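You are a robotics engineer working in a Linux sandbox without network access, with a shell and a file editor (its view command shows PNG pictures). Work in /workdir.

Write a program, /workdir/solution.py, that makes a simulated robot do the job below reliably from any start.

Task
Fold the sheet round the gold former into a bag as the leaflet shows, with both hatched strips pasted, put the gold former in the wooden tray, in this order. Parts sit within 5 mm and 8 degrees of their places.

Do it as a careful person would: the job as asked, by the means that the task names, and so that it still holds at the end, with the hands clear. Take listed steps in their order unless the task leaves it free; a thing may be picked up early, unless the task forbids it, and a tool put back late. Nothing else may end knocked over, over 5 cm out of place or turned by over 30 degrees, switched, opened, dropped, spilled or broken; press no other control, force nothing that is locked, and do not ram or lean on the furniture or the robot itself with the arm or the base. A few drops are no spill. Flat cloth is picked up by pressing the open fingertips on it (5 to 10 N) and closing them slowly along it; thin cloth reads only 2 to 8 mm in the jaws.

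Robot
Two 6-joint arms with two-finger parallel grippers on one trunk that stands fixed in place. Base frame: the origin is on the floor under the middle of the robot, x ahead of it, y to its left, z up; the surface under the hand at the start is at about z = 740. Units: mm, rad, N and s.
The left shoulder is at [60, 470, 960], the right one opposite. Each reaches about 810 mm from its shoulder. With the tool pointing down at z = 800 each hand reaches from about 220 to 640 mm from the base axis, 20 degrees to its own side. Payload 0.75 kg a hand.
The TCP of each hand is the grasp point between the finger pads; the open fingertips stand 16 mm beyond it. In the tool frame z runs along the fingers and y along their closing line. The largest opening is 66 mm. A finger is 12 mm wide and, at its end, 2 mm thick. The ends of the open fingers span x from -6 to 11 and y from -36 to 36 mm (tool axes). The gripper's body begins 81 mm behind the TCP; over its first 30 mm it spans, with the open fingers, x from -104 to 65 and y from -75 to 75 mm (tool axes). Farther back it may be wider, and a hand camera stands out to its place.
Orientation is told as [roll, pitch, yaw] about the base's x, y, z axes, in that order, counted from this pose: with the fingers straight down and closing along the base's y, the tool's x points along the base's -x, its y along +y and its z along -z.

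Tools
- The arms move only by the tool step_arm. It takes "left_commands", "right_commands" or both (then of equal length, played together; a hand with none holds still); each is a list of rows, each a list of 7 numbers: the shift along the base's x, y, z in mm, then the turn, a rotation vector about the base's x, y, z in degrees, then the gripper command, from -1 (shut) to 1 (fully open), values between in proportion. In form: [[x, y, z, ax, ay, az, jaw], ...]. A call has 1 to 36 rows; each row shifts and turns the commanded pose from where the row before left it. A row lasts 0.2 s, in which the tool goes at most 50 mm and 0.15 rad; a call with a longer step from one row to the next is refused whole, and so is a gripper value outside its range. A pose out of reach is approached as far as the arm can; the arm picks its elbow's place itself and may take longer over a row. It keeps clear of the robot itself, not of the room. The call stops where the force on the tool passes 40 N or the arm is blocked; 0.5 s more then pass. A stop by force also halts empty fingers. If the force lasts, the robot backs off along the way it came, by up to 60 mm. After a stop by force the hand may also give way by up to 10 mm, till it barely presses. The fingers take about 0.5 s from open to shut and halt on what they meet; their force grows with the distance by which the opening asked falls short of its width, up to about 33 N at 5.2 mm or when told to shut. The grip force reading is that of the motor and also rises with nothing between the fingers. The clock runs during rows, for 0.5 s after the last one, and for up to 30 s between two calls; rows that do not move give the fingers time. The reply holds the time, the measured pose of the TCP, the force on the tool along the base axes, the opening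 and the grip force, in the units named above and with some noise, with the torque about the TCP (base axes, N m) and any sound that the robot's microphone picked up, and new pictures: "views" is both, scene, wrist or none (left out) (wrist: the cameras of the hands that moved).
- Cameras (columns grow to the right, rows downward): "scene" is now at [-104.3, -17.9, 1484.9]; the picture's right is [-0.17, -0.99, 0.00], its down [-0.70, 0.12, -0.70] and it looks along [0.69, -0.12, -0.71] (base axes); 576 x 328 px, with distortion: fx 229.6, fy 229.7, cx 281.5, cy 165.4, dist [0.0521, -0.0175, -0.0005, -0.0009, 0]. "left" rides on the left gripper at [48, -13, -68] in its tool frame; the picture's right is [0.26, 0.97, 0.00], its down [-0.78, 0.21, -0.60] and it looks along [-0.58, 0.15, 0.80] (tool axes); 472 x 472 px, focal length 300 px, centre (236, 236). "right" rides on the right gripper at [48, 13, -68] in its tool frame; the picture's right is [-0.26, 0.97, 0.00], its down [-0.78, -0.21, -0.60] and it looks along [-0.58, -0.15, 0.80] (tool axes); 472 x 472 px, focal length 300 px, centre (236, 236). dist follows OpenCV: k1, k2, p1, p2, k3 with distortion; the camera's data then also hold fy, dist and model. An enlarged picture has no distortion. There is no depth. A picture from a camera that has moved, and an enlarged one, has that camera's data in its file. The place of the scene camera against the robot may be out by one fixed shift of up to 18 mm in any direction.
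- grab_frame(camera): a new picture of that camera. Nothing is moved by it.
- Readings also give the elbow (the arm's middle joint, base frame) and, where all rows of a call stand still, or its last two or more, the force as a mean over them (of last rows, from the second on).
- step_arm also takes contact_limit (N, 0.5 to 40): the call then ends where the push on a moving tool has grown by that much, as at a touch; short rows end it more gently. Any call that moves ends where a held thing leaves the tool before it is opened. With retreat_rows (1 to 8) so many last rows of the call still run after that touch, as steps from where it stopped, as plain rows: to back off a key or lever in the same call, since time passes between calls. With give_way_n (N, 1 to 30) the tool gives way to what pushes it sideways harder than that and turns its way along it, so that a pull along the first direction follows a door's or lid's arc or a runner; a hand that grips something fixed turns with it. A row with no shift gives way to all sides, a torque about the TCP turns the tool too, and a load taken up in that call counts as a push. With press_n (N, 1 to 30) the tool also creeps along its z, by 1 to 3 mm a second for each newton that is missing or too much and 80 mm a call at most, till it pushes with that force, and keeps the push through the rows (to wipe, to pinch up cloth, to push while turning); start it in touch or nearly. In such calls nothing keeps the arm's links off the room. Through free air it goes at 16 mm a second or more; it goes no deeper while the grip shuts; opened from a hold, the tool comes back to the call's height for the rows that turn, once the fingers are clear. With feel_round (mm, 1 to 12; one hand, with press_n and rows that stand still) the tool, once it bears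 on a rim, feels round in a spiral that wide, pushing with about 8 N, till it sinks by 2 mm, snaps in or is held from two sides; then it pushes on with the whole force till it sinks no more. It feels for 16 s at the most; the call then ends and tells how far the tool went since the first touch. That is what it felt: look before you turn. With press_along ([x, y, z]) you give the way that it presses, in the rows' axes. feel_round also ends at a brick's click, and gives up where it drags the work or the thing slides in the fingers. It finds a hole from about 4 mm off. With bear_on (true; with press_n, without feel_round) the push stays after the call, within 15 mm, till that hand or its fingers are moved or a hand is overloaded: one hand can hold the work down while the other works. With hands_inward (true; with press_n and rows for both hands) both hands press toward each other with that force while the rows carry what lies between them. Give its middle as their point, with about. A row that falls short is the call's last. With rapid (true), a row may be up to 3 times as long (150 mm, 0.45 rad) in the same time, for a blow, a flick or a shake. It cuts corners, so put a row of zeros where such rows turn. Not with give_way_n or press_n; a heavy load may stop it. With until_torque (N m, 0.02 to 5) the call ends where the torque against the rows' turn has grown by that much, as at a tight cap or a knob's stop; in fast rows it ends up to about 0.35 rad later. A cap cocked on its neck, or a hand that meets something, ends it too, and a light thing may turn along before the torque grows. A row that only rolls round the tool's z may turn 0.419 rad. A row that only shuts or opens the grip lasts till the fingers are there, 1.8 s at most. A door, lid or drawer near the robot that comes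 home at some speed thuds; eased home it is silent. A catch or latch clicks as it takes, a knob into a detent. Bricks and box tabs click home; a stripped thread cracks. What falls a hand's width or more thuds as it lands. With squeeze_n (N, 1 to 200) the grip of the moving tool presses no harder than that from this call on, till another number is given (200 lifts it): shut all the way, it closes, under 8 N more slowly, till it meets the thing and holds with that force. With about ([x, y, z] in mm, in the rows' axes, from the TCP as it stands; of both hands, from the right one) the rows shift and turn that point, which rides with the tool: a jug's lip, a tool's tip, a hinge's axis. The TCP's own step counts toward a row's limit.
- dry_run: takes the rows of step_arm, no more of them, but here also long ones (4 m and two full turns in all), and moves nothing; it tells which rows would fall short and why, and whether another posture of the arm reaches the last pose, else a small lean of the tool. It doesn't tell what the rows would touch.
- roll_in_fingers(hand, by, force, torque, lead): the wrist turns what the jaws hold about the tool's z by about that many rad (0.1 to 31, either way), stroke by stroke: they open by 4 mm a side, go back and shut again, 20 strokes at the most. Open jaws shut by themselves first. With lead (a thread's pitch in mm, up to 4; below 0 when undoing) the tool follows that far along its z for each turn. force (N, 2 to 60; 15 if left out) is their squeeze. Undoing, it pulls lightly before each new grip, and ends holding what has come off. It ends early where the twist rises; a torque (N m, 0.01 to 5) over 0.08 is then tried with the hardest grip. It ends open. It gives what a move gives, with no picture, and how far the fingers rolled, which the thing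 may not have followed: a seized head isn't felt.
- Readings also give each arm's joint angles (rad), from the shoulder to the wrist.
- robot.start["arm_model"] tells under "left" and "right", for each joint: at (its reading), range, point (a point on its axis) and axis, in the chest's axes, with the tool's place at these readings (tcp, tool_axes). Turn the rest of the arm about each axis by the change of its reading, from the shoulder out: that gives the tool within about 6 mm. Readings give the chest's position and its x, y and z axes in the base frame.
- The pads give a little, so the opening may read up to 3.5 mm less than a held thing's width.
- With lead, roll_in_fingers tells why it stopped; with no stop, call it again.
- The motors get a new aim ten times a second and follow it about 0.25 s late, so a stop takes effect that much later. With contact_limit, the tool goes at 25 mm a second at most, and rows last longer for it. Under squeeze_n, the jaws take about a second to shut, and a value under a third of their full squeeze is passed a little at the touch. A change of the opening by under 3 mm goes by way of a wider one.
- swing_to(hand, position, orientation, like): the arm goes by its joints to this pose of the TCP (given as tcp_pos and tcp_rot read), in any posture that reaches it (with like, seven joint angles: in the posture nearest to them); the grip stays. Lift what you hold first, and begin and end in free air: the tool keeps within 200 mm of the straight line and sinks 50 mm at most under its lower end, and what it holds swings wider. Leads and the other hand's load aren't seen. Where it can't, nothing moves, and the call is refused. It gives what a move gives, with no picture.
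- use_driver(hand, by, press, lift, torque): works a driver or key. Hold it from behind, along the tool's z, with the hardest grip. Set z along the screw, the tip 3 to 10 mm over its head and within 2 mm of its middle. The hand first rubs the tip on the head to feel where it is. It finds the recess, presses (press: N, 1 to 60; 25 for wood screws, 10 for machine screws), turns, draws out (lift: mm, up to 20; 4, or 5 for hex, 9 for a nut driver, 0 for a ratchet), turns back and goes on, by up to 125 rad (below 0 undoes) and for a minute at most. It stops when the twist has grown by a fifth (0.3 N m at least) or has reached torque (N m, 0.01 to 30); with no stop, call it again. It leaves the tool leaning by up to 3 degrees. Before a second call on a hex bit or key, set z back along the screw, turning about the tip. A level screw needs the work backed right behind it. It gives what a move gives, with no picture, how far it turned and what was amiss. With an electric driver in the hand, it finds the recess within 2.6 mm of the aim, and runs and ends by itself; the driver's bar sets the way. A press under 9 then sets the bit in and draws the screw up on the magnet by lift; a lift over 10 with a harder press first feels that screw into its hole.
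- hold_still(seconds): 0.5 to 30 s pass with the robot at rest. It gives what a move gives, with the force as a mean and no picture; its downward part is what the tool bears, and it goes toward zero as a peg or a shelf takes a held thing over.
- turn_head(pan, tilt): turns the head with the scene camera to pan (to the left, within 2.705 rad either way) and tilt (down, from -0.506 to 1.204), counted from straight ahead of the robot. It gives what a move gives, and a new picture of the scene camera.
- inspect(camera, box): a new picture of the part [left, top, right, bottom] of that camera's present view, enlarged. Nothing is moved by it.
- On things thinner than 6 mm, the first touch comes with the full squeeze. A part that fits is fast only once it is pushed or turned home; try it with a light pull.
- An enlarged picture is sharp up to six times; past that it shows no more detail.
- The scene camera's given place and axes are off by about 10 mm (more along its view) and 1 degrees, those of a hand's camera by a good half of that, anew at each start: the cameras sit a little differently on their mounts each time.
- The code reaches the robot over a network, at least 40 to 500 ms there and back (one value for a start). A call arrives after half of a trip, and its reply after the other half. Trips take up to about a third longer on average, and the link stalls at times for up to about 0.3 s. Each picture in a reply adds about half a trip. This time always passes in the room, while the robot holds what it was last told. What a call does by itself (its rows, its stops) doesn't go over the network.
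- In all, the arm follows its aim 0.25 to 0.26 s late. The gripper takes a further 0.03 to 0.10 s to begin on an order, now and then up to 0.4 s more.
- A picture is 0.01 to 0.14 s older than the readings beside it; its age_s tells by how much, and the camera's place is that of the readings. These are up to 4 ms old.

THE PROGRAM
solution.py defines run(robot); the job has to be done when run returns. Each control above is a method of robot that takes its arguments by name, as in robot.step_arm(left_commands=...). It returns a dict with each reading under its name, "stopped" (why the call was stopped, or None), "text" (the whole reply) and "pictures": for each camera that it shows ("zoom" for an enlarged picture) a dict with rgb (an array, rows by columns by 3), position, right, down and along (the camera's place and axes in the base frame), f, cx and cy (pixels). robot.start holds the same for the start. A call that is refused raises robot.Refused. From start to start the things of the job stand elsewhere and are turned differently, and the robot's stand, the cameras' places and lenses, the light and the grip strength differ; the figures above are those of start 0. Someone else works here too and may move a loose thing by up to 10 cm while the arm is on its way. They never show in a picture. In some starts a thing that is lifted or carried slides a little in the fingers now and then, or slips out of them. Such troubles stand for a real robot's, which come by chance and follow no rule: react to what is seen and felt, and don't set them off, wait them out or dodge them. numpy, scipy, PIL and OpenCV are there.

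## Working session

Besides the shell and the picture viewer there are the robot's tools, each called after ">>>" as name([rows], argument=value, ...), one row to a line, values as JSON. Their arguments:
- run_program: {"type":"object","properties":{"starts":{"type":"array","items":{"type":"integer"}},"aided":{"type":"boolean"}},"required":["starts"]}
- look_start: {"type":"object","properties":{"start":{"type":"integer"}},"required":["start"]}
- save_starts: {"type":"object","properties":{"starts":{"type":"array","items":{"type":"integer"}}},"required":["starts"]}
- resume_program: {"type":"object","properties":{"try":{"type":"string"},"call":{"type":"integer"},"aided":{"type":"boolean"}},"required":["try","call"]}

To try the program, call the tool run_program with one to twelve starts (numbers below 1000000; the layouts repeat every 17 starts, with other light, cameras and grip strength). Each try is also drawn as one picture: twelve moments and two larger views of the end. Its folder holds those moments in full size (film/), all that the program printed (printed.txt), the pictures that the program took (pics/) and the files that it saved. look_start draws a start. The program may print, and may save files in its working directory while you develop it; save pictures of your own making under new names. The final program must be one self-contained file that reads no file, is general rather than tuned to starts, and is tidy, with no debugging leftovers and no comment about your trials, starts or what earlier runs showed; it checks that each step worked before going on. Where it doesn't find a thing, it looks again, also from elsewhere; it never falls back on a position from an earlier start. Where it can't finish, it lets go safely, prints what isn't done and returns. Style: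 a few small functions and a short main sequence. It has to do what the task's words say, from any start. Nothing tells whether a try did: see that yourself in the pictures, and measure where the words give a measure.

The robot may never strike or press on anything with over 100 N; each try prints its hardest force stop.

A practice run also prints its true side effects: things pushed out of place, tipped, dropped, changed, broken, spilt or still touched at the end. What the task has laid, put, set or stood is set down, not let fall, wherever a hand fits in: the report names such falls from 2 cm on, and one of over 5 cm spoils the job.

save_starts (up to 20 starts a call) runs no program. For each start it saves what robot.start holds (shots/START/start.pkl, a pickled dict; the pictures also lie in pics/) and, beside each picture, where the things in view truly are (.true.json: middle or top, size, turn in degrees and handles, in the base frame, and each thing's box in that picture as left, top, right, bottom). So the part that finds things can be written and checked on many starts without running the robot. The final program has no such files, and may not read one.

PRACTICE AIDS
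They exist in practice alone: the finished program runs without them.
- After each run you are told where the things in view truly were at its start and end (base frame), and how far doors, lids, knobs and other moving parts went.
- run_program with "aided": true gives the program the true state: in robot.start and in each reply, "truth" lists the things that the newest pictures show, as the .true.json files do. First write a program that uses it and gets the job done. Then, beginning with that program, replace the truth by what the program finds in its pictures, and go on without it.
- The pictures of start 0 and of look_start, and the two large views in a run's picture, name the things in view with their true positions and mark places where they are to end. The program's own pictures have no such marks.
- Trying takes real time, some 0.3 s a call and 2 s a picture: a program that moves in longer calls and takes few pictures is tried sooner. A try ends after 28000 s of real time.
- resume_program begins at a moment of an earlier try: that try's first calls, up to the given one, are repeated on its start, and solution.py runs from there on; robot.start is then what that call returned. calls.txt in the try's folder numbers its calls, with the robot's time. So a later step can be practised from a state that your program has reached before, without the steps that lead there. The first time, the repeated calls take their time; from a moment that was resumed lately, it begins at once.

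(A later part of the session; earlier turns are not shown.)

```bash
cd /workdir && cat src/base.py src/arm.py
```

```text
from functools import partial

import cv2
import numpy as np
from scipy.spatial import cKDTree
from scipy.spatial.distance import cdist
from scipy.spatial.transform import Rotation

TABLE = 740.0
SHOULDER = {'left': np.array([60.0, 470.0, 960.0]), 'right': np.array([60.0, -470.0, 960.0])}
SENSE = {'left': -1.0, 'right': 1.0}
UPPER, UPPER_BEND, FORE, HAND = 305.9, 0.196, 300.0, 200.0
LIMITS = np.array([[-3.054, 3.054], [-1.815, 1.221], [0.035, 3.106], [-3.054, 3.054], [-1.832, 2.199], [-3.054, 3.054]])
DOWN = np.diag([-1.0, 1.0, -1.0])
FLANGE = np.array([[0.0, 0, 1], [0, 1, 0], [-1, 0, 0]])
U, Z = np.array([1.0, 0.0, 0.0]), np.array([0.0, 0.0, 1.0])


class Trouble(Exception):
    """A step that could not be done."""


# ---------------------------------------------------------------- kinematics, for one pose or for arrays of them

def rot(v):
    return Rotation.from_rotvec(v).as_matrix()


def rotvec(m):
    return Rotation.from_matrix(m).as_rotvec()


def about(axis, angle):
    m, i, j = np.zeros(np.shape(angle) + (3, 3)), (axis + 1) % 3, (axis + 2) % 3
    m[..., axis, axis], m[..., j, i], m[..., i, j] = 1, np.sin(angle), -np.sin(angle)
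    m[..., i, i] = m[..., j, j] = np.cos(angle)
    return m


rx, ry, rz = (partial(about, axis) for axis in range(3))


def turned(r, v):
    return (r @ np.asarray(v, float)[..., None])[..., 0]


def unit(v):
    v = np.asarray(v, float)
    return v / np.linalg.norm(v)


def wrap(a):
    return (a + np.pi) % (2 * np.pi) - np.pi


def links(side, q):
    """Elbow, wrist, and the axes of the arm's plane, of the rolled forearm and of the tool."""
    s, q = SENSE[side], np.moveaxis(q, -1, 0)
    plane = rz(s * q[0])
    elbow = SHOULDER[side] + UPPER * (plane @ ry(q[1] + UPPER_BEND))[..., 2]
    forearm = plane @ ry(q[1] + q[2] - np.pi / 2) @ rx(s * q[3])
    return elbow, elbow + FORE * forearm[..., 0], plane, forearm, forearm @ ry(q[4]) @ rx(s * q[5]) @ FLANGE


def forward(side, q):
    _, wrist, _, _, r = links(side, q)
    return wrist + HAND * r[..., 2], r


def joint_axes(side, q):
    """A point on each joint's axis (the last one is the TCP), and the axes."""
    s, (elbow, wrist, plane, forearm, r) = SENSE[side], links(side, q)
    shoulder = np.broadcast_to(SHOULDER[side], elbow.shape)
    return (np.stack([shoulder, shoulder, elbow, wrist, wrist, wrist + HAND * r[..., 2]], -2),
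            np.stack([s * plane[..., 2], plane[..., 1], plane[..., 1], s * forearm[..., 0], forearm[..., 1],
                      s * r[..., 2]], -2))


def inverse(side, p, r, bend=1.0):
    """Joint angles for a tool pose, with the wrist bent one way (1) or the other (-1); NaN if it is too far."""
    s, w = SENSE[side], p - HAND * r[..., 2] - SHOULDER[side]
    d = np.linalg.norm(w, axis=-1)
    d = np.where(d < UPPER + FORE - 1, d, np.nan)
    bearing, rise = np.arctan2(w[..., 1], w[..., 0]), np.arcsin(w[..., 2] / d)
    lean = np.pi / 2 - rise - np.arccos((UPPER ** 2 + d * d - FORE ** 2) / (2 * UPPER * d))
    dip = np.arccos((FORE ** 2 + d * d - UPPER ** 2) / (2 * FORE * d)) - rise
    m = np.moveaxis(np.swapaxes(rz(bearing) @ ry(dip), -1, -2) @ r @ FLANGE.T, (-2, -1), (0, 1))
    return np.stack([s * bearing, lean - UPPER_BEND, dip + np.pi / 2 - lean + UPPER_BEND,
                     s * np.arctan2(bend * m[1, 0], -bend * m[2, 0]), bend * np.arccos(np.clip(m[0, 0], -1, 1)),
                     s * np.arctan2(bend * m[0, 1], bend * m[0, 2])], -1)


def gravity(side, q):
    """The torque (N m) that the arm's own weight puts on each joint."""
    at, axes = joint_axes(side, q)
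    torque = np.zeros(np.shape(q))
    for n, mass, share in ((2, 0.79, 0.7), (3, 0.73, 0.63), (5, 0.72, 0.48)):
        lever = (1 - share) * at[..., n - 1:n, :] + share * at[..., n:n + 1, :] - at[..., :n, :]
        torque[..., :n] += mass * 9.81e-3 * (lever[..., 0] * axes[..., :n, 1] - lever[..., 1] * axes[..., :n, 0])
    return torque


def leeway(q):
    """How far (rad) a posture is from the joints' ends, from a straight elbow and from a straight wrist."""
    ends = np.minimum(q - LIMITS[:, 0], LIMITS[:, 1] - q).min(-1)
    return np.nan_to_num(np.min([ends, q[..., 2] - 0.36, np.abs(q[..., 4]) - 0.14], 0) - 0.03, nan=-1)


def read_pose(reply, side):
    return (np.array(reply[side + '_tcp_pos'], float),
            Rotation.from_euler('xyz', reply[side + '_tcp_rot']).as_matrix() @ DOWN)


def read_joints(reply, side):
    return np.delete(np.array(reply[side + '_joint angles'], float), 2)


# ---------------------------------------------------------------- the arms

TCP, TIP = np.zeros(3), np.array([0.0, 0.0, 16.0])
SAG = np.array([0, 3.4, 2.0, 11, 4, 0]) * 1e-3
FRICTION = np.array([3.0, 10.0, 7.5, 3.0, 4.2, 4.2]) * 1e-3
LOAD_FRICTION = np.array([0, 1.45, 0, 0, 0, 0]) * 1e-3
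SOFTNESS = np.array([4, 3.85, 4, 11, 12, 40]) * 1e-3


def swing(*postures):
    """Joint path through postures, straight in the joints."""
    path = []
    for q0, q1 in zip(postures, postures[1:]):
        n = int(np.ceil(max(np.linalg.norm((q1 - q0) * [20, 20, 14, 9, 9, 8]), 1)))
        path += [q0 + (q1 - q0) * k / n for k in range(1, n + 1)]
    return path


class Arm:
    """One arm: maps true tool poses to joint readings, and leads the command by the joints' sag and friction."""

    def __init__(self, side, reply):
        self.side = side
        self.errors = np.zeros(13)  # joint zero errors, flex under load, turn and shift of the camera on its mount
        self.sent = read_pose(reply, side)
        self.read(reply)
        self.aim = self.q
        self.jaw = self.width
        self.push = np.zeros(3)  # the force (N) that the fingertips are to put on what they touch
        view, (p, r) = View(reply['pictures'][side]), self.sent
        self.mount = (view.pos - p) @ r, r.T @ view.axes
        self.sense = np.zeros(6)  # the way that each joint last went
        self.lag = np.zeros(12)  # bias and extra friction of the joints, learned as the arm moves
        self.doubt = np.diag(np.r_[[0.003] * 6, 0.25 * FRICTION] ** 2)

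    def read(self, reply):
        joints = read_joints(reply, self.side)
        q = inverse(self.side, *read_pose(reply, self.side), np.copysign(1, joints[4]))
        self.q = q if np.abs(q - joints).max() < 0.05 else joints
        self.width = reply[self.side + '_width']
        self.force = np.array(reply[self.side + '_wrist_force'], float)

    def slip(self, q, errors):
        return errors[:6] + errors[6] * gravity(self.side, q)

    def pose(self, q=None, point=TIP, errors=None):
        q = self.q if q is None else q
        p, r = forward(self.side, q + self.slip(q, self.errors if errors is None else errors))
        return p + r @ point, r

    def camera(self, q, errors):
        """Place and axes of the hand camera; without joint readings, in the tool's axes."""
        p, r = (TCP, np.eye(3)) if q is None else self.pose(q, TCP, errors)
        return p + r @ (self.mount[0] + errors[10:]), r @ rot(errors[7:10]) @ self.mount[1]

    def bearing(self, place):
        d = place[..., :2] - SHOULDER[self.side][:2]
        return np.degrees(np.arctan2(d[..., 1], d[..., 0]))

    def solve(self, p, r, point=TIP, bend=None):
        """Joint readings that truly put this point of the tool at p; NaN where the arm has no leeway."""
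        q = inverse(self.side, p - r @ point, r, bend or np.sign(self.aim[4]))
        q = wrap(q - self.slip(q, self.errors))
        return np.where(leeway(q)[..., None] > 0, q, np.nan)

    def line(self, *poses, point=TIP, step=8.0, turn=0.09):
        """Joint path through (place, orientation) pairs on straight lines."""
        path, (p0, r0) = [], self.pose(self.aim, point)
        for p1, r1 in poses:
            spin = rotvec(r1 @ r0.T)
            n = int(np.ceil(max(np.linalg.norm(p1 - p0) / step, np.linalg.norm(spin) / turn, 1)))
            path += [self.solve(p0 + (p1 - p0) * k / n, rot(spin * k / n) @ r0, point) for k in range(1, n + 1)]
            p0, r0 = p1, r1
        if not np.abs(np.diff([self.aim] + path, axis=0)).max() < 1.0:
            raise Trouble(f'the {self.side} arm does not reach {np.round(p0)}')
        return path

    def rows(self, path, ease):
        """Rows that lead each joint by its friction. With ease the lead is dropped at the end, so nothing creeps on."""
        rows, held, sense = [], self.aim.copy(), np.zeros(6)
        for q in path + path[-1:] * 2:
            going = np.abs(q - held) > 0.12 * FRICTION
            sense[going], held[going] = np.sign(q - held)[going], q[going]
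            rows += self.rows_to(q, sense)
        self.aim, self.sense = path[-1], sense
        return rows + (self.rows_to(self.aim, 0) if ease else [])

    def rows_to(self, q, sense):
        load, (at, axes) = gravity(self.side, q), joint_axes(self.side, q)
        lead = sense * (FRICTION + LOAD_FRICTION * np.abs(load) + self.lag[6:]) - SAG * load - self.lag[:6]
        p, r = forward(self.side, q + lead + SOFTNESS * (np.cross(axes, at[5] - at) @ self.push) / 1000)
        shift, spin = p - self.sent[0], rotvec(r @ self.sent[1].T)
        n = int(max(np.linalg.norm(shift) / 49, np.linalg.norm(spin) / 0.147)) + 1
        self.sent = p, r
        return [[*(shift / n).tolist(), *np.degrees(spin / n).tolist(), self.jaw_command()]] * n

    def jaw_command(self):
        return float(np.clip(self.jaw / 33 - 1, -1, 1))

    def learn(self, before):
        """Kalman update of the lag model from where a free move came to rest."""
        travel = np.abs(self.q - before)
        moved = (self.sense != 0) & (travel > 0.003)
        h = np.hstack([np.eye(6), -np.diag(self.sense)])[moved]
        fresh = 0.35 + min(1.0, 2 * travel.max())
        self.doubt += np.diag((fresh * np.r_[[0.0015] * 6, 0.05 * FRICTION]) ** 2)
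        gain = self.doubt @ h.T @ np.linalg.inv(h @ self.doubt @ h.T + 0.001 ** 2 * np.eye(len(h)))
        self.lag += gain @ np.clip(self.q - self.aim, -0.01, 0.01)[moved]
        self.lag = np.clip(self.lag, np.r_[[-0.015] * 6, -0.5 * FRICTION], np.r_[[0.015] * 6, FRICTION])
        self.doubt -= gain @ h @ self.doubt


class Rig:
    """Both arms and the calls that move them."""

    def __init__(self, robot):
        self.robot = robot
        self.left, self.right = Arm('left', robot.start), Arm('right', robot.start)

    def set_posture(self, arm, q):
        """Lets the robot take a posture by its joints; the commanded pose is then known exactly."""
        p, r = forward(arm.side, q)
        arm.read(self.robot.swing_to(hand=arm.side, position=p.tolist(), like=np.insert(q, 2, 0).tolist(),
                                     orientation=Rotation.from_matrix(r @ DOWN).as_euler('xyz').tolist()))
        arm.sent, arm.aim = (p, r), arm.q

    def play(self, paths, free=True, ease=True, **options):
        """Runs joint paths, given by arm, together. free says that they end touching nothing."""
        before = {arm: arm.q for arm in paths}
        rows = {arm: arm.rows(path, ease) for arm, path in paths.items()}
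        count = max(map(len, rows.values()))
        for r in rows.values():
            r += [[0.0] * 6 + r[-1][6:]] * (count - len(r))
        for part in np.array_split(np.arange(count), (count + 35) // 36):
            commands = {arm.side + '_commands': [r[k] for k in part] for arm, r in rows.items()}
            reply = self.robot.step_arm(**commands, **options)
            self.left.read(reply)
            self.right.read(reply)
            if reply['stopped']:
                for arm in paths:
                    arm.sent, arm.aim = read_pose(reply, arm.side), arm.q
                raise Trouble(reply['stopped'])
        for arm in paths:
            if np.abs(arm.q - arm.aim).max() > 0.2:
                self.set_posture(arm, arm.q)
                raise Trouble(f'the {arm.side} arm left its path')
            if free:
                arm.learn(before[arm])
                arm.aim = arm.q
        return reply

    def move(self, arm, *poses, point=TIP, step=8.0, turn=0.09, within=None, **options):
        """Moves on straight lines; with within, corrects the end until the point is that near (mm)."""
        reply = self.play({arm: arm.line(*poses, point=point, step=step, turn=turn)}, **options)
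        for _ in range(2 if within else 0):
            if np.linalg.norm(arm.pose(point=point)[0] - poses[-1][0]) > within:
                reply = self.play({arm: arm.line(poses[-1], point=point)}, **options)
        return reply

    def grip(self, arm, opening, **options):
        arm.jaw = opening
        arm.read(self.robot.step_arm(**{arm.side + '_commands': [[0.0] * 6 + [arm.jaw_command()]] * 5}, **options))
        return arm.width


def hand(heading, tilt, roll=0.0):
    """Tool orientation (degrees): the fingers lean from straight down toward heading, rolled about their own axis."""
    return rz(np.radians(heading)) @ ry(-np.radians(tilt)) @ rz(np.radians(roll)) @ DOWN
```

```bash
cd /workdir && cat src/vision.py src/survey.py
```

```text
# ---------------------------------------------------------------- pictures

class View:
    """An undistorted picture with its camera's place and the colour measures that the fits use."""

    def __init__(self, picture):
        self.rgb = np.asarray(picture['rgb'])
        self.pos = np.array(picture['position'], float)
        axes = np.array([picture['right'], picture['down'], picture['along']], float).T
        self.axes = rot(rotvec(axes))
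        self.f, self.centre = float(picture['f']), np.array([picture['cx'], picture['cy']]) - 0.5
        im = cv2.GaussianBlur(self.rgb.astype(np.float32), (0, 0), 0.8)
        top, low = im.max(2), im.min(2)
        pale = (top - low < 0.35 * top) & (top > 0.45 * np.percentile(top, 95))
        white = np.median(im[pale], axis=0) if pale.sum() > 200 else np.full(3, 150.0)
        r, g, b = np.moveaxis(im / white.astype(np.float32), 2, 0)
        self.light = np.log((r + g + b) / 3 + 0.25)
        self.yellow = ((r + g) / 2 - b) / ((r + g) / 2 + 0.08)
        self.tint = (r + g) / 2 - b
        self.hue = (r - g) / np.maximum(r - b, 0.02)
        self.red = (r - g > 0.33 * (r + 0.08)) & (self.hue > 0.8)
        self.blue = b - r > 0.35 * (b + 0.08)
        self.dark = (np.maximum(r, b) < 0.42) & (self.yellow < 0.25)
        self.gold = (self.yellow > 0.33) & (self.hue < 0.38)
        self.wood = (self.yellow > 0.17) & (self.hue > 0.44) & (self.hue < 0.8) & ~self.dark

    def project(self, points, pos=None, axes=None):
        d = (np.asarray(points) - (self.pos if pos is None else pos)) @ (self.axes if axes is None else axes)
        return self.centre + self.f * d[..., :2] / np.maximum(d[..., 2:], 1.0)

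    def ray(self, pixel):
        d = (np.asarray(pixel, float) - self.centre) / self.f
        return np.concatenate([d, np.ones(d.shape[:-1] + (1,))], -1) @ self.axes.T

    def on_level(self, pixel, z):
        d = self.ray(pixel)
        return self.pos + d * (z - self.pos[2]) / d[..., 2:]

    def inside(self, pixel, margin=2):
        h, w = self.light.shape
        return ((pixel > margin) & (pixel < [w - 1 - margin, h - 1 - margin])).all(-1)

    def sample(self, image, pixel):
        pixel = np.atleast_2d(np.asarray(pixel, np.float32))
        grid = np.clip(pixel.reshape(pixel.shape[0], -1, 2), -9, 9999)
        out = cv2.remap(image.astype(np.float32), grid, None, cv2.INTER_LINEAR, borderMode=cv2.BORDER_REPLICATE)
        return out.reshape(pixel.shape[:-1])


WHITE, GOLD, WOOD = range(3)
COLOUR, PAPER, LINE, FOLD = range(4)  # kinds of edges


def find_edges(view, pixel, normal, kind, reach):
    """For each model point, up to three offsets along its normal at which the picture has an edge of its kind."""
    steps = np.arange(-reach - 4, reach + 5)
    grid = pixel[:, None] + steps[None, :, None] * normal[:, None]
    light, tint = view.sample(view.light, grid), view.sample(view.tint, grid)
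    blocked = (view.sample(view.dark, grid) > 0.5) | ~view.inside(grid, 0)

    def at(a, k):
        return a[:, 4 + k:a.shape[1] - 4 + k]
    dims = (at(light, -1) - at(light, 1) + at(light, -2) - at(light, 2)) / 2
    pales = (at(tint, -1) - at(tint, 1) + at(tint, -2) - at(tint, 2)) / 2
    ridge = np.minimum(at(light, -2) + at(light, -3), at(light, 2) + at(light, 3)) / 2 - at(light, 0)
    score = np.choose(kind[:, None], [pales / 0.07, np.maximum(dims - pales, -0.6 * dims) / 0.035,
                                      ridge / 0.025, np.abs(dims) / 0.04])
    covered = np.any([at(blocked, k) for k in range(-4, 5)], 0)
    peak = (score[:, 1:-1] > score[:, :-2]) & (score[:, 1:-1] >= score[:, 2:]) & ~covered[:, 1:-1]
    height = np.where(peak, score[:, 1:-1], 0)
    best = np.argsort(-height, 1)[:, :3]
    a, b, c = (np.take_along_axis(score, best + k, 1) for k in range(3))
    offset = best + 1 - reach + np.clip(0.5 * (a - c) / np.minimum(a - 2 * b + c, -1e-6), -0.5, 0.5)
    height = np.take_along_axis(height, best, 1)
    offset[(height < 1) | (height < 0.4 * height[:, :1])] = np.nan
    return offset, ~covered[:, reach]


def hidden(points, eye, polygons):
    """Which points lie behind one of the flat convex polygons, seen from the eye."""
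    ray = points - eye
    length = np.linalg.norm(ray, axis=1)
    out = np.zeros(len(points), bool)
    for p in polygons:
        n = np.cross(p[1] - p[0], p[2] - p[1])
        t = ((p[0] - eye) @ n) / (ray @ n + 1e-9)
        inward = np.cross(n, np.roll(p, -1, 0) - p)
        within = ((eye + t[:, None] * ray) @ inward.T > (p * inward).sum(1)).all(1)
        out |= within & (t > 0) & ((1 - t) * length > 0.6)
    return out


def paint(view, model, state, *camera):
    """The colours that a model would show in a view."""
    image = np.zeros(view.light.shape, np.uint8)
    for body, colour in model.layers(model.corners(state), view.pos):
        cv2.fillConvexPoly(image, cv2.convexHull(np.round(view.project(body, *camera)).astype(np.int32)), colour)
    return image


class Fit:
    """Lays a wire model on the edges of one picture.

    The unknowns are the model's state and six numbers that correct the camera (turn about a pivot, shift).
    spread is their prior standard deviation; a zero keeps one fixed.
    """

    def __init__(self, view, model, state, spread, turn=0.0, shift=0.0, pivot=None):
        self.view, self.model = view, model
        self.prior = np.r_[state, np.zeros(6)]
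        self.x = self.prior.copy()
        self.spread = np.r_[np.broadcast_to(spread, len(state)), [turn] * 3, [shift] * 3]
        self.free = np.flatnonzero(self.spread)
        self.pivot = view.pos if pivot is None else pivot
        self.share, self.count = 0.0, 0
        self.information = np.zeros((len(self.x), len(self.x)))

    @property
    def state(self):
        return self.x[:-6].copy()

    def camera(self, x=None):
        x = self.x if x is None else x
        r = rot(x[-6:-3])
        return self.pivot + r @ (self.view.pos - self.pivot) + x[-3:], r @ self.view.axes

    def samples(self, kinds):
        """Points along the visible edges, as weights on the model's corners, with pixel, outward normal and kind."""
        view, (pos, axes) = self.view, self.camera()
        corners = self.model.corners(self.state)
        weights, ahead, middle, kind = [], [], [], []
        for i, j, k, inner in self.model.edges(corners, pos):
            if k in kinds:
                size = view.f / max(np.linalg.norm((corners[i] + corners[j]) / 2 - pos), 80)
                n = int(np.clip(np.linalg.norm(corners[j] - corners[i]) * size / 6, 1, 40))
                w = np.zeros((n, len(corners)))
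                w[:, j] = (np.arange(n) + 0.7) / (n + 0.4)
                w[:, i] = 1 - w[:, j]
                weights.append(w)
                ahead += [unit(corners[j] - corners[i])] * n
                middle += [inner] * n
                kind += [k] * n
        weights = np.vstack(weights)
        points = weights @ corners
        pixel = view.project(points, pos, axes)
        normal = (view.project(points + ahead, pos, axes) - pixel)[:, ::-1] * [1, -1]
        normal /= np.linalg.norm(normal, axis=1, keepdims=True) + 1e-9
        inward = view.project(0.98 * points + 0.02 * np.array(middle), pos, axes) - pixel
        normal *= np.where((normal * inward).sum(1) > 0, -1, 1)[:, None]
        seen = view.inside(pixel) & ((points - pos) @ axes[:, 2] > 25)
        seen &= ~hidden(points, pos, self.model.faces(corners))
        return weights[seen], pixel[seen], normal[seen], np.array(kind)[seen]

    def centre_on(self, mask, bodies, reach):
        """Shifts the camera so that the image of these convex bodies covers the mask best."""
        view, (pos, axes) = self.view, self.camera()
        shape = np.zeros(np.array(mask.shape) // 4 + 2 * (reach // 4), np.float32)
        for body in bodies:
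            hull = cv2.convexHull(np.round(view.project(body, pos, axes) / 4 + reach // 4).astype(np.int32))
            cv2.fillConvexPoly(shape, hull, 1.0)
        votes = np.where(mask, 1, np.where(view.dark, 0, -1)).astype(np.float32)
        votes = cv2.resize(votes, (mask.shape[1] // 4, mask.shape[0] // 4), interpolation=cv2.INTER_AREA)
        score = cv2.matchTemplate(shape, votes, cv2.TM_CCORR)
        offsets = np.abs(np.arange(len(score)) - reach // 4)
        best = cv2.minMaxLoc(score - 0.2 * (offsets + offsets[:, None]))[3]
        shift = 4 * (np.array(best) - reach // 4)
        depth = (np.vstack(bodies).mean(0) - pos) @ axes[:, 2]
        self.x[-3:] += axes[:, :2] @ shift * depth / view.f
        return self

    def refine(self, reaches, kinds=(COLOUR, PAPER, LINE, FOLD)):
        for reach in reaches:
            weights, pixel, normal, kind = self.samples(kinds)
            if len(pixel) < 6:
                self.share, self.count = 0.0, 0
                break
            offsets, clear = find_edges(self.view, pixel, normal, kind, reach)

            def moved(x):
                now = self.view.project(weights @ self.model.corners(x[:-6]), *self.camera(x))
                return ((now - pixel) * normal).sum(1)
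            steps = np.diag(self.spread)[self.free]
            slope = np.array([moved(self.x + 0.01 * s) * 100 for s in steps]).reshape(len(steps), len(pixel)).T
            pull = (self.prior - self.x)[self.free] / self.spread[self.free]
            d = np.zeros(len(steps))
            for scale in np.geomspace(reach, max(1.0, reach / 5), 6):
                miss = np.nan_to_num(offsets - (slope @ d)[:, None], nan=1e3)
                miss = miss[np.arange(len(miss)), np.abs(miss).argmin(1)]
                w = 1 / (1 + (miss / scale) ** 2) ** 2 / (4 + scale ** 2)
                normal_matrix = slope.T @ (slope * w[:, None])
                d += np.linalg.solve(normal_matrix + np.eye(len(d)), slope.T @ (w * miss) + pull - d)
            self.x += d @ steps
            self.count = int((np.abs(miss) < 1.5).sum())
            self.share = self.count / max(clear.sum(), 1)
            self.information[np.ix_(self.free, self.free)] = normal_matrix / np.outer(*[self.spread[self.free]] * 2)
        return self

    def scan(self, k, values):
        """Sets one unknown to the value at which the edges that it moves are best borne out by the picture."""
        support = []
        for value in values:
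            self.x[k] = value
            moving = (self.model.corners(self.state + (np.arange(len(self.state)) == k))
                      != self.model.corners(self.state)).any(1)
            weights, pixel, normal, kind = self.samples((PAPER,))
            own = weights @ moving > 0.25
            offsets, clear = find_edges(self.view, pixel, normal, kind, 5)
            hit = np.exp(-0.5 * (np.nan_to_num(offsets, nan=9) / 2) ** 2).max(1)
            support.append((hit - 0.4)[own & clear].sum())
        self.x[k] = self.prior[k] = values[np.argmax(support)]
        return max(support)


# ---------------------------------------------------------------- the sheet and the former

# State of the work: the sheet's place, the former's place on it, and the nine crease angles.
(X, Y, YAW, FORMER_U, FORMER_V, FORMER_YAW, L_SIDE, L_BACK, L_TUCK, L_POINT,
 R_SIDE, R_BACK, R_TUCK, R_POINT, BOTTOM) = range(15)
FLAT = np.r_[np.zeros(6), np.radians([11.4, 6.4, 0, 0, 11.4, 6.4, 0, 0, 20])]
BOX_FACES = [(0, 1, 3, 2), (4, 6, 7, 5), (0, 4, 5, 1), (2, 3, 7, 6), (0, 2, 6, 4), (1, 5, 7, 3)]


def box(us, vs, zs):
    return np.array([[u, v, z] for u in us for v in vs for z in zs], float)


def outline(corners, faces, eye):
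    """The edges of a convex body that border its image."""
    sides = set()
    for face in faces:
        p = corners[list(face)]
        if np.cross(p[1] - p[0], p[2] - p[1]) @ (eye - p[0]) > 0:
            sides ^= {tuple(sorted(e)) for e in zip(face, face[1:] + face[:1])}
    return sides


BLOCK, HANDLE = box((-77.3, 92.7), (-49, 49), (1, 49)), box((92.7, 144.7), (-14, 14), (11, 39))


def back_to_front(parts, eye):
    return sorted(parts, key=lambda part: -np.linalg.norm(part[0].mean(0) - eye))


class Work:
    """Wire model of sheet and former. Sheet axes: u toward the handle, v to its left, z up from the table."""

    @staticmethod
    def place(state, points):
        return np.asarray(points, float) @ rz(state[YAW]).T + [state[X], state[Y], TABLE]

    @staticmethod
    def wing(state, sign):
        """Root, outward direction and inner normal of the side flap and of the back flap on one side."""
        k = L_SIDE if sign > 0 else R_SIDE
        root, out = np.array([0, sign * 50.0, 0.5]), []
        for angle in (state[k], state[k] + state[k + 1]):
            along = np.array([0, sign * np.cos(angle), np.sin(angle)])
            out.append((root, along, np.array([0, -sign * np.sin(angle), np.cos(angle)])))
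            root = root + along * (50.0 if sign > 0 else 51.3)
        return out

    @staticmethod
    def bottom(state, a, v=0.0):
        return np.array([-81.4 - a * np.cos(state[BOTTOM]), v, 0.5 + a * np.sin(state[BOTTOM])])

    def corners(self, state):
        former = np.vstack([BLOCK, HANDLE]) @ rz(state[FORMER_YAW]).T + [state[FORMER_U], state[FORMER_V], 0]
        p = [[-81.4, -50, 0.5], [81.5, -50, 0.5], [81.5, 50, 0.5], [-81.4, 50, 0.5]]
        p += [self.bottom(state, a, v) for a, v in ((0, 49), (48, 32), (48, -32), (0, -49))]
        for sign, k in ((1, L_TUCK), (-1, R_TUCK)):
            (r1, a1, n1), (r2, a2, n2) = self.wing(state, sign)
            p += [r1 - 78.6 * U, r2 - 78.6 * U, r2 + 81.5 * U, r1 + 81.5 * U]
            p += [r2 - 77 * U, r2 + 61.3 * a2 - 77 * U, r2 + 61.3 * a2 + 81.5 * U, r2 + 81.5 * U]
            d = 30 * (n1 * np.sin(state[k]) - U * np.cos(state[k])) - 78.6 * U
            p += [r1 + 1.5 * a1 - 78.6 * U, r1 + 13 * a1 + d, r2 - 13 * a1 + d, r2 - 1.5 * a1 - 78.6 * U]
            d = 34 * (n2 * np.sin(state[k + 1]) - U * np.cos(state[k + 1])) - 80 * U
            p += [r2 + a2 - 80 * U, r2 + 18.5 * a2 + d, r2 + 48.5 * a2 + d, r2 + 49 * a2 - 80 * U]
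        p += [r2 + b * a2 + a * U + 0.5 * n2 for a, b in ((-70.5, 42.5), (-70.5, 58.8), (76, 58.8), (76, 42.5))]
        p += [self.bottom(state, a, v) + 0.5 * Z for a, v in ((22.3, 30.2), (40.3, 30.2), (40.3, -30.2), (22.3, -30.2))]
        return self.place(state, np.vstack([former, p]))

    def faces(self, corners):
        solids = [corners[k + np.array(f)] for k in (0, 8) for f in BOX_FACES]
        return solids + list(corners[16:56].reshape(-1, 4, 3))

    @staticmethod
    def panels(corners, eye):
        """Middle and inner normal of each panel, and how squarely its inner side faces the eye."""
        panels = corners[16:].reshape(-1, 4, 3)
        middle = panels.mean(1)
        normal = np.cross(panels[:, 1] - panels[:, 0], panels[:, 2] - panels[:, 1])
        normal *= (np.array([1, 1, -1, -1, -1, -1, 1, 1, 1, 1, 1, 1]) / np.linalg.norm(normal, axis=1))[:, None]
        return middle, normal, ((eye - middle) * normal).sum(1) / np.linalg.norm(eye - middle, axis=1)

    def layers(self, corners, eye):
        """The convex parts with their colours, from back to front."""
        outer = corners[16:].reshape(-1, 4, 3)[self.panels(corners, eye)[2] < 0]
        return back_to_front([(corners[:8], GOLD), (corners[8:16], WOOD)], eye) + [(panel, WHITE) for panel in outer]

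    def edges(self, corners, eye):
        out = [(i, j, COLOUR, corners[:8].mean(0)) for i, j in outline(corners, BOX_FACES, eye)]
        middle, normal, facing = self.panels(corners, eye)
        for k, cut in enumerate(((), (0, 1, 2)) + ((2,), (1, 2), (0, 1, 2), (0, 1, 2)) * 2):
            out += [(16 + 4 * k + e, 17 + 4 * k + e, PAPER, middle[k]) for e in cut]
        for k, parent in ((1, 0), (3, 2), (4, 2), (5, 3), (7, 6), (8, 6), (9, 7)):
            if facing[k] * facing[parent] < 0:
                kind = PAPER
            else:
                kind = LINE if normal[k] @ normal[parent] > 0.9 else FOLD
            out.append((16 + 4 * k, 19 + 4 * k, kind, middle[k]))
        for k in (10, 11):
            if facing[k] > 0.3:
                out += [(16 + 4 * k + e, 16 + 4 * k + (e + 1) % 4, LINE, middle[k]) for e in range(4)]
        return out


WORK = Work()


class Solids:
    """Wire model of a thing made of convex bodies (points, faces, colour), to be found by the colour of the first.

    Its state is x, y and yaw; level is the height of its origin.
    """

    def __init__(self, *bodies, level=TABLE):
        self.points = np.vstack([body[0] for body in bodies])
        self.level, self.bodies, self.colour, first = level, [], bodies[0][2], 0
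        for points, faces, colour in bodies:
            self.bodies.append((slice(first, first + len(points)), [tuple(first + k for k in f) for f in faces], colour))
            first += len(points)

    def corners(self, state):
        return self.points @ rz(state[2]).T + [state[0], state[1], self.level]

    def faces(self, corners):
        return [corners[list(f)] for _, faces, colour in self.bodies if colour != self.colour for f in faces]

    def layers(self, corners, eye):
        return back_to_front([(corners[part], colour) for part, _, colour in self.bodies], eye)

    def edges(self, corners, eye):
        return [(i, j, COLOUR, corners[part].mean(0)) for part, faces, colour in self.bodies if colour == self.colour
                for i, j in outline(corners, faces, eye)]


def cylinder(radius, low, high, colour, n=24):
    a = 2 * np.pi * np.arange(n) / n
    points = np.array([[radius * np.cos(t), radius * np.sin(t), z] for z in (low, high) for t in a])
    walls = [(k, (k + 1) % n, n + (k + 1) % n, n + k) for k in range(n)]
    return points, walls + [tuple(range(n - 1, -1, -1)), tuple(range(n, 2 * n))], colour


FINGER = np.array([[x[k], y[k], (-30, 16.1)[k]] for x in ((-18, -1.9), (17.6, 8.2))
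                   for y in ((37.7, 33.4), (55, 35.2)) for k in (0, 1)])
FINGERS = Solids((FINGER, BOX_FACES, None), (FINGER[[2, 3, 0, 1, 6, 7, 4, 5]] * [1, -1, 1], BOX_FACES, None), level=0)
FORMER = Solids((BLOCK, BOX_FACES, GOLD), (HANDLE, BOX_FACES, WOOD))
WRAPPED_FORMER = Solids((box((81.5, 92.7), (-49, 49), (1, 49)), BOX_FACES, GOLD), (HANDLE, BOX_FACES, WOOD),
                        (box((-80, 81.5), (-50, 50), (0, 50)), BOX_FACES, WHITE))
TRAY = Solids((box((-145, 145), (-75, 75), (0, 20)), BOX_FACES, WOOD))
HOLDER = Solids(cylinder(40, 0, 7, WOOD), cylinder(29, 7, 74, WOOD), cylinder(19, 74, 144, WHITE))


# ---------------------------------------------------------------- finding things, and tying cameras and arms together

class Eye:
    """The scene camera, turned to the table once. It gives enlarged pictures round a place."""

    def __init__(self, robot):
        self.robot = robot
        self.picture = robot.turn_head(pan=0.2, tilt=0.9)['pictures']['scene']
        self.whole = View(self.picture)
        self.errors = np.zeros(6)

    def camera(self, _, errors):
        return self.whole.pos + errors[3:], rot(errors[:3]) @ self.whole.axes

    def look(self, place, width):
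        whole, (pos, axes) = self.whole, self.camera(None, self.errors)
        n = (whole.project(place, pos, axes) - whole.centre) / whole.f
        k1, k2 = self.picture.get('dist', (0, 0))[:2]
        size = np.array(whole.light.shape[::-1])
        half = size / 2 * np.clip(width * whole.f / ((place - pos) @ axes[:, 2]) / size[0], 1 / 6, 1)
        middle = np.clip(whole.centre + whole.f * n * (1 + k1 * (n @ n) + k2 * (n @ n) ** 2), half, size - half)
        reply = self.robot.inspect(camera='scene', box=[int(k) for k in np.r_[middle - half, middle + half]])
        view = View(reply['pictures']['zoom'])
        view.pos, view.axes = pos, axes
        return view


def locate(view, model, yaws):
    """How well (0 to 1) the image of a model on the table can cover a patch of its colour, and where."""
    mask = (view.gold if model.colour == GOLD else view.wood).astype(np.uint8)
    mask = cv2.morphologyEx(cv2.morphologyEx(mask, cv2.MORPH_OPEN, np.ones((2, 2))), cv2.MORPH_CLOSE, np.ones((3, 3)))
    count, labels, stats, middles = cv2.connectedComponentsWithStats(mask)
    best = 0.0, np.zeros(3)
    for k in range(1, count):
        target = view.on_level(middles[k], TABLE + 25)[:2]
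        if stats[k, cv2.CC_STAT_AREA] < 80 or not (190 < target[0] < 720 and -520 < target[1] < 700):
            continue
        patch = labels == k
        for yaw in yaws:
            trial = np.r_[target, yaw]
            for _ in range(2):
                m = cv2.moments((paint(view, model, trial) == model.colour).astype(np.uint8))
                if m['m00']:
                    trial[:2] += target - view.on_level(np.array([m['m10'], m['m01']]) / m['m00'], TABLE + 25)[:2]
            image = paint(view, model, trial)
            right = np.where(image == model.colour, patch, (image == WOOD) & view.wood)
            score = np.count_nonzero(right) / np.count_nonzero(patch | (image != WHITE))
            if score > best[0]:
                best = score, trial
    return best


class Survey:
    """Finds the errors of arms and cameras from sightings of the work, which lies still at each of its stations."""
    ARM = np.r_[0.03, 0.03, 0.03, 0.045, 0.05, 0.08, 0.0015, [0.008] * 3, [7.0] * 3]
    EYE = np.r_[[0.015] * 3, [12.0] * 3]
    NOISE = np.r_[[0.0015] * 3, [0.3] * 3]

    def __init__(self, rig, eye):
        self.parts = {rig.left: np.arange(13), rig.right: np.arange(13, 26), eye: np.arange(26, 32)}
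        self.spread = np.r_[self.ARM, self.ARM, self.EYE]
        self.prior, self.x = np.zeros(32), np.zeros(32)
        self.sightings = []

    @property
    def station(self):
        return self.x[-3:].copy()

    def new_station(self, state, spread):
        self.prior, self.x = np.r_[self.prior, state[:3]], np.r_[self.x, state[:3]]
        self.spread = np.r_[self.spread, spread]

    def add(self, carrier, q, fit):
        """Takes in a fit of the work, or of the fingers, that had only the camera free."""
        doubt = np.linalg.inv(fit.information[-6:, -6:] + 1e-6 * np.eye(6)) + np.diag(self.NOISE ** 2)
        weight = np.linalg.cholesky(np.linalg.inv(doubt)).T
        used = np.r_[self.parts[carrier], np.arange(-3, 0) + len(self.x)]
        state = fit.state if fit.model is WORK else None
        self.sightings.append((used, partial(self.miss, carrier, q, state, *fit.camera(), fit.pivot, weight)))
        self.solve()

    @staticmethod
    def miss(carrier, q, state, pos, axes, pivot, weight, x):
        p, r = carrier.camera(q, x[:-3])
        if state is not None:
            turn = rz(state[YAW] - x[-1])
            p, r = turn @ (p - [x[-3], x[-2], 0]) + [state[X], state[Y], 0], turn @ r
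        turn = axes @ r.T
        return weight @ np.r_[rotvec(turn), pos + turn @ (pivot - p) - pivot]

    def solve(self):
        for _ in range(2):
            matrix, pull = np.eye(len(self.x)), (self.prior - self.x) / self.spread
            for used, miss in self.sightings:
                m = miss(self.x[used])
                slope = np.array([miss(self.x[used] + s) - m for s in np.diag(1e-3 * self.spread[used])]) * 1e3
                trust = 1 / (1 + m @ m / 20)
                matrix[np.ix_(used, used)] += trust * slope @ slope.T
                pull[used] -= trust * slope @ m
            self.x += np.linalg.solve(matrix, pull) * self.spread
        for carrier, used in self.parts.items():
            carrier.errors = self.x[used]


def sight_work(view, state, turn, shift, pivot=None):
    """Fits the camera to the work at a known state, from a rough start if need be."""
    fits = [Fit(view, WORK, state, 0, turn, shift, pivot).refine((16, 8), (COLOUR,)).refine((8, 5, 3))]
    for reaches in ((12, 6), (40, 20, 10)):
        if fits[-1].share < 0.8:
            fit = Fit(view, WORK, state, 0, turn, shift, pivot).centre_on(view.gold, [WORK.corners(state)[:8]], 80)
            fits.append(fit.refine(reaches, (COLOUR,)).refine((12, 6, 4, 3)))
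    return max(fits, key=lambda f: f.share)


def sight_fingers(arm, pictures):
    """Fits the hand camera to the open fingers, which stay sharp in the mean of several pictures."""
    view = View(dict(pictures[0], rgb=np.mean([p['rgb'] for p in pictures], 0).astype(np.uint8)))
    view.pos, view.axes = arm.camera(None, arm.errors)
    view.tint, view.dark = -0.7 * np.exp(view.light), np.zeros_like(view.dark)
    fits = [Fit(view, FINGERS, np.zeros(3), 0, 0.004, 6, np.zeros(3)).refine(reaches)
            for reaches in ((45, 20, 10, 5), (16, 8, 5))]
    return max(fits, key=lambda f: f.count)
```

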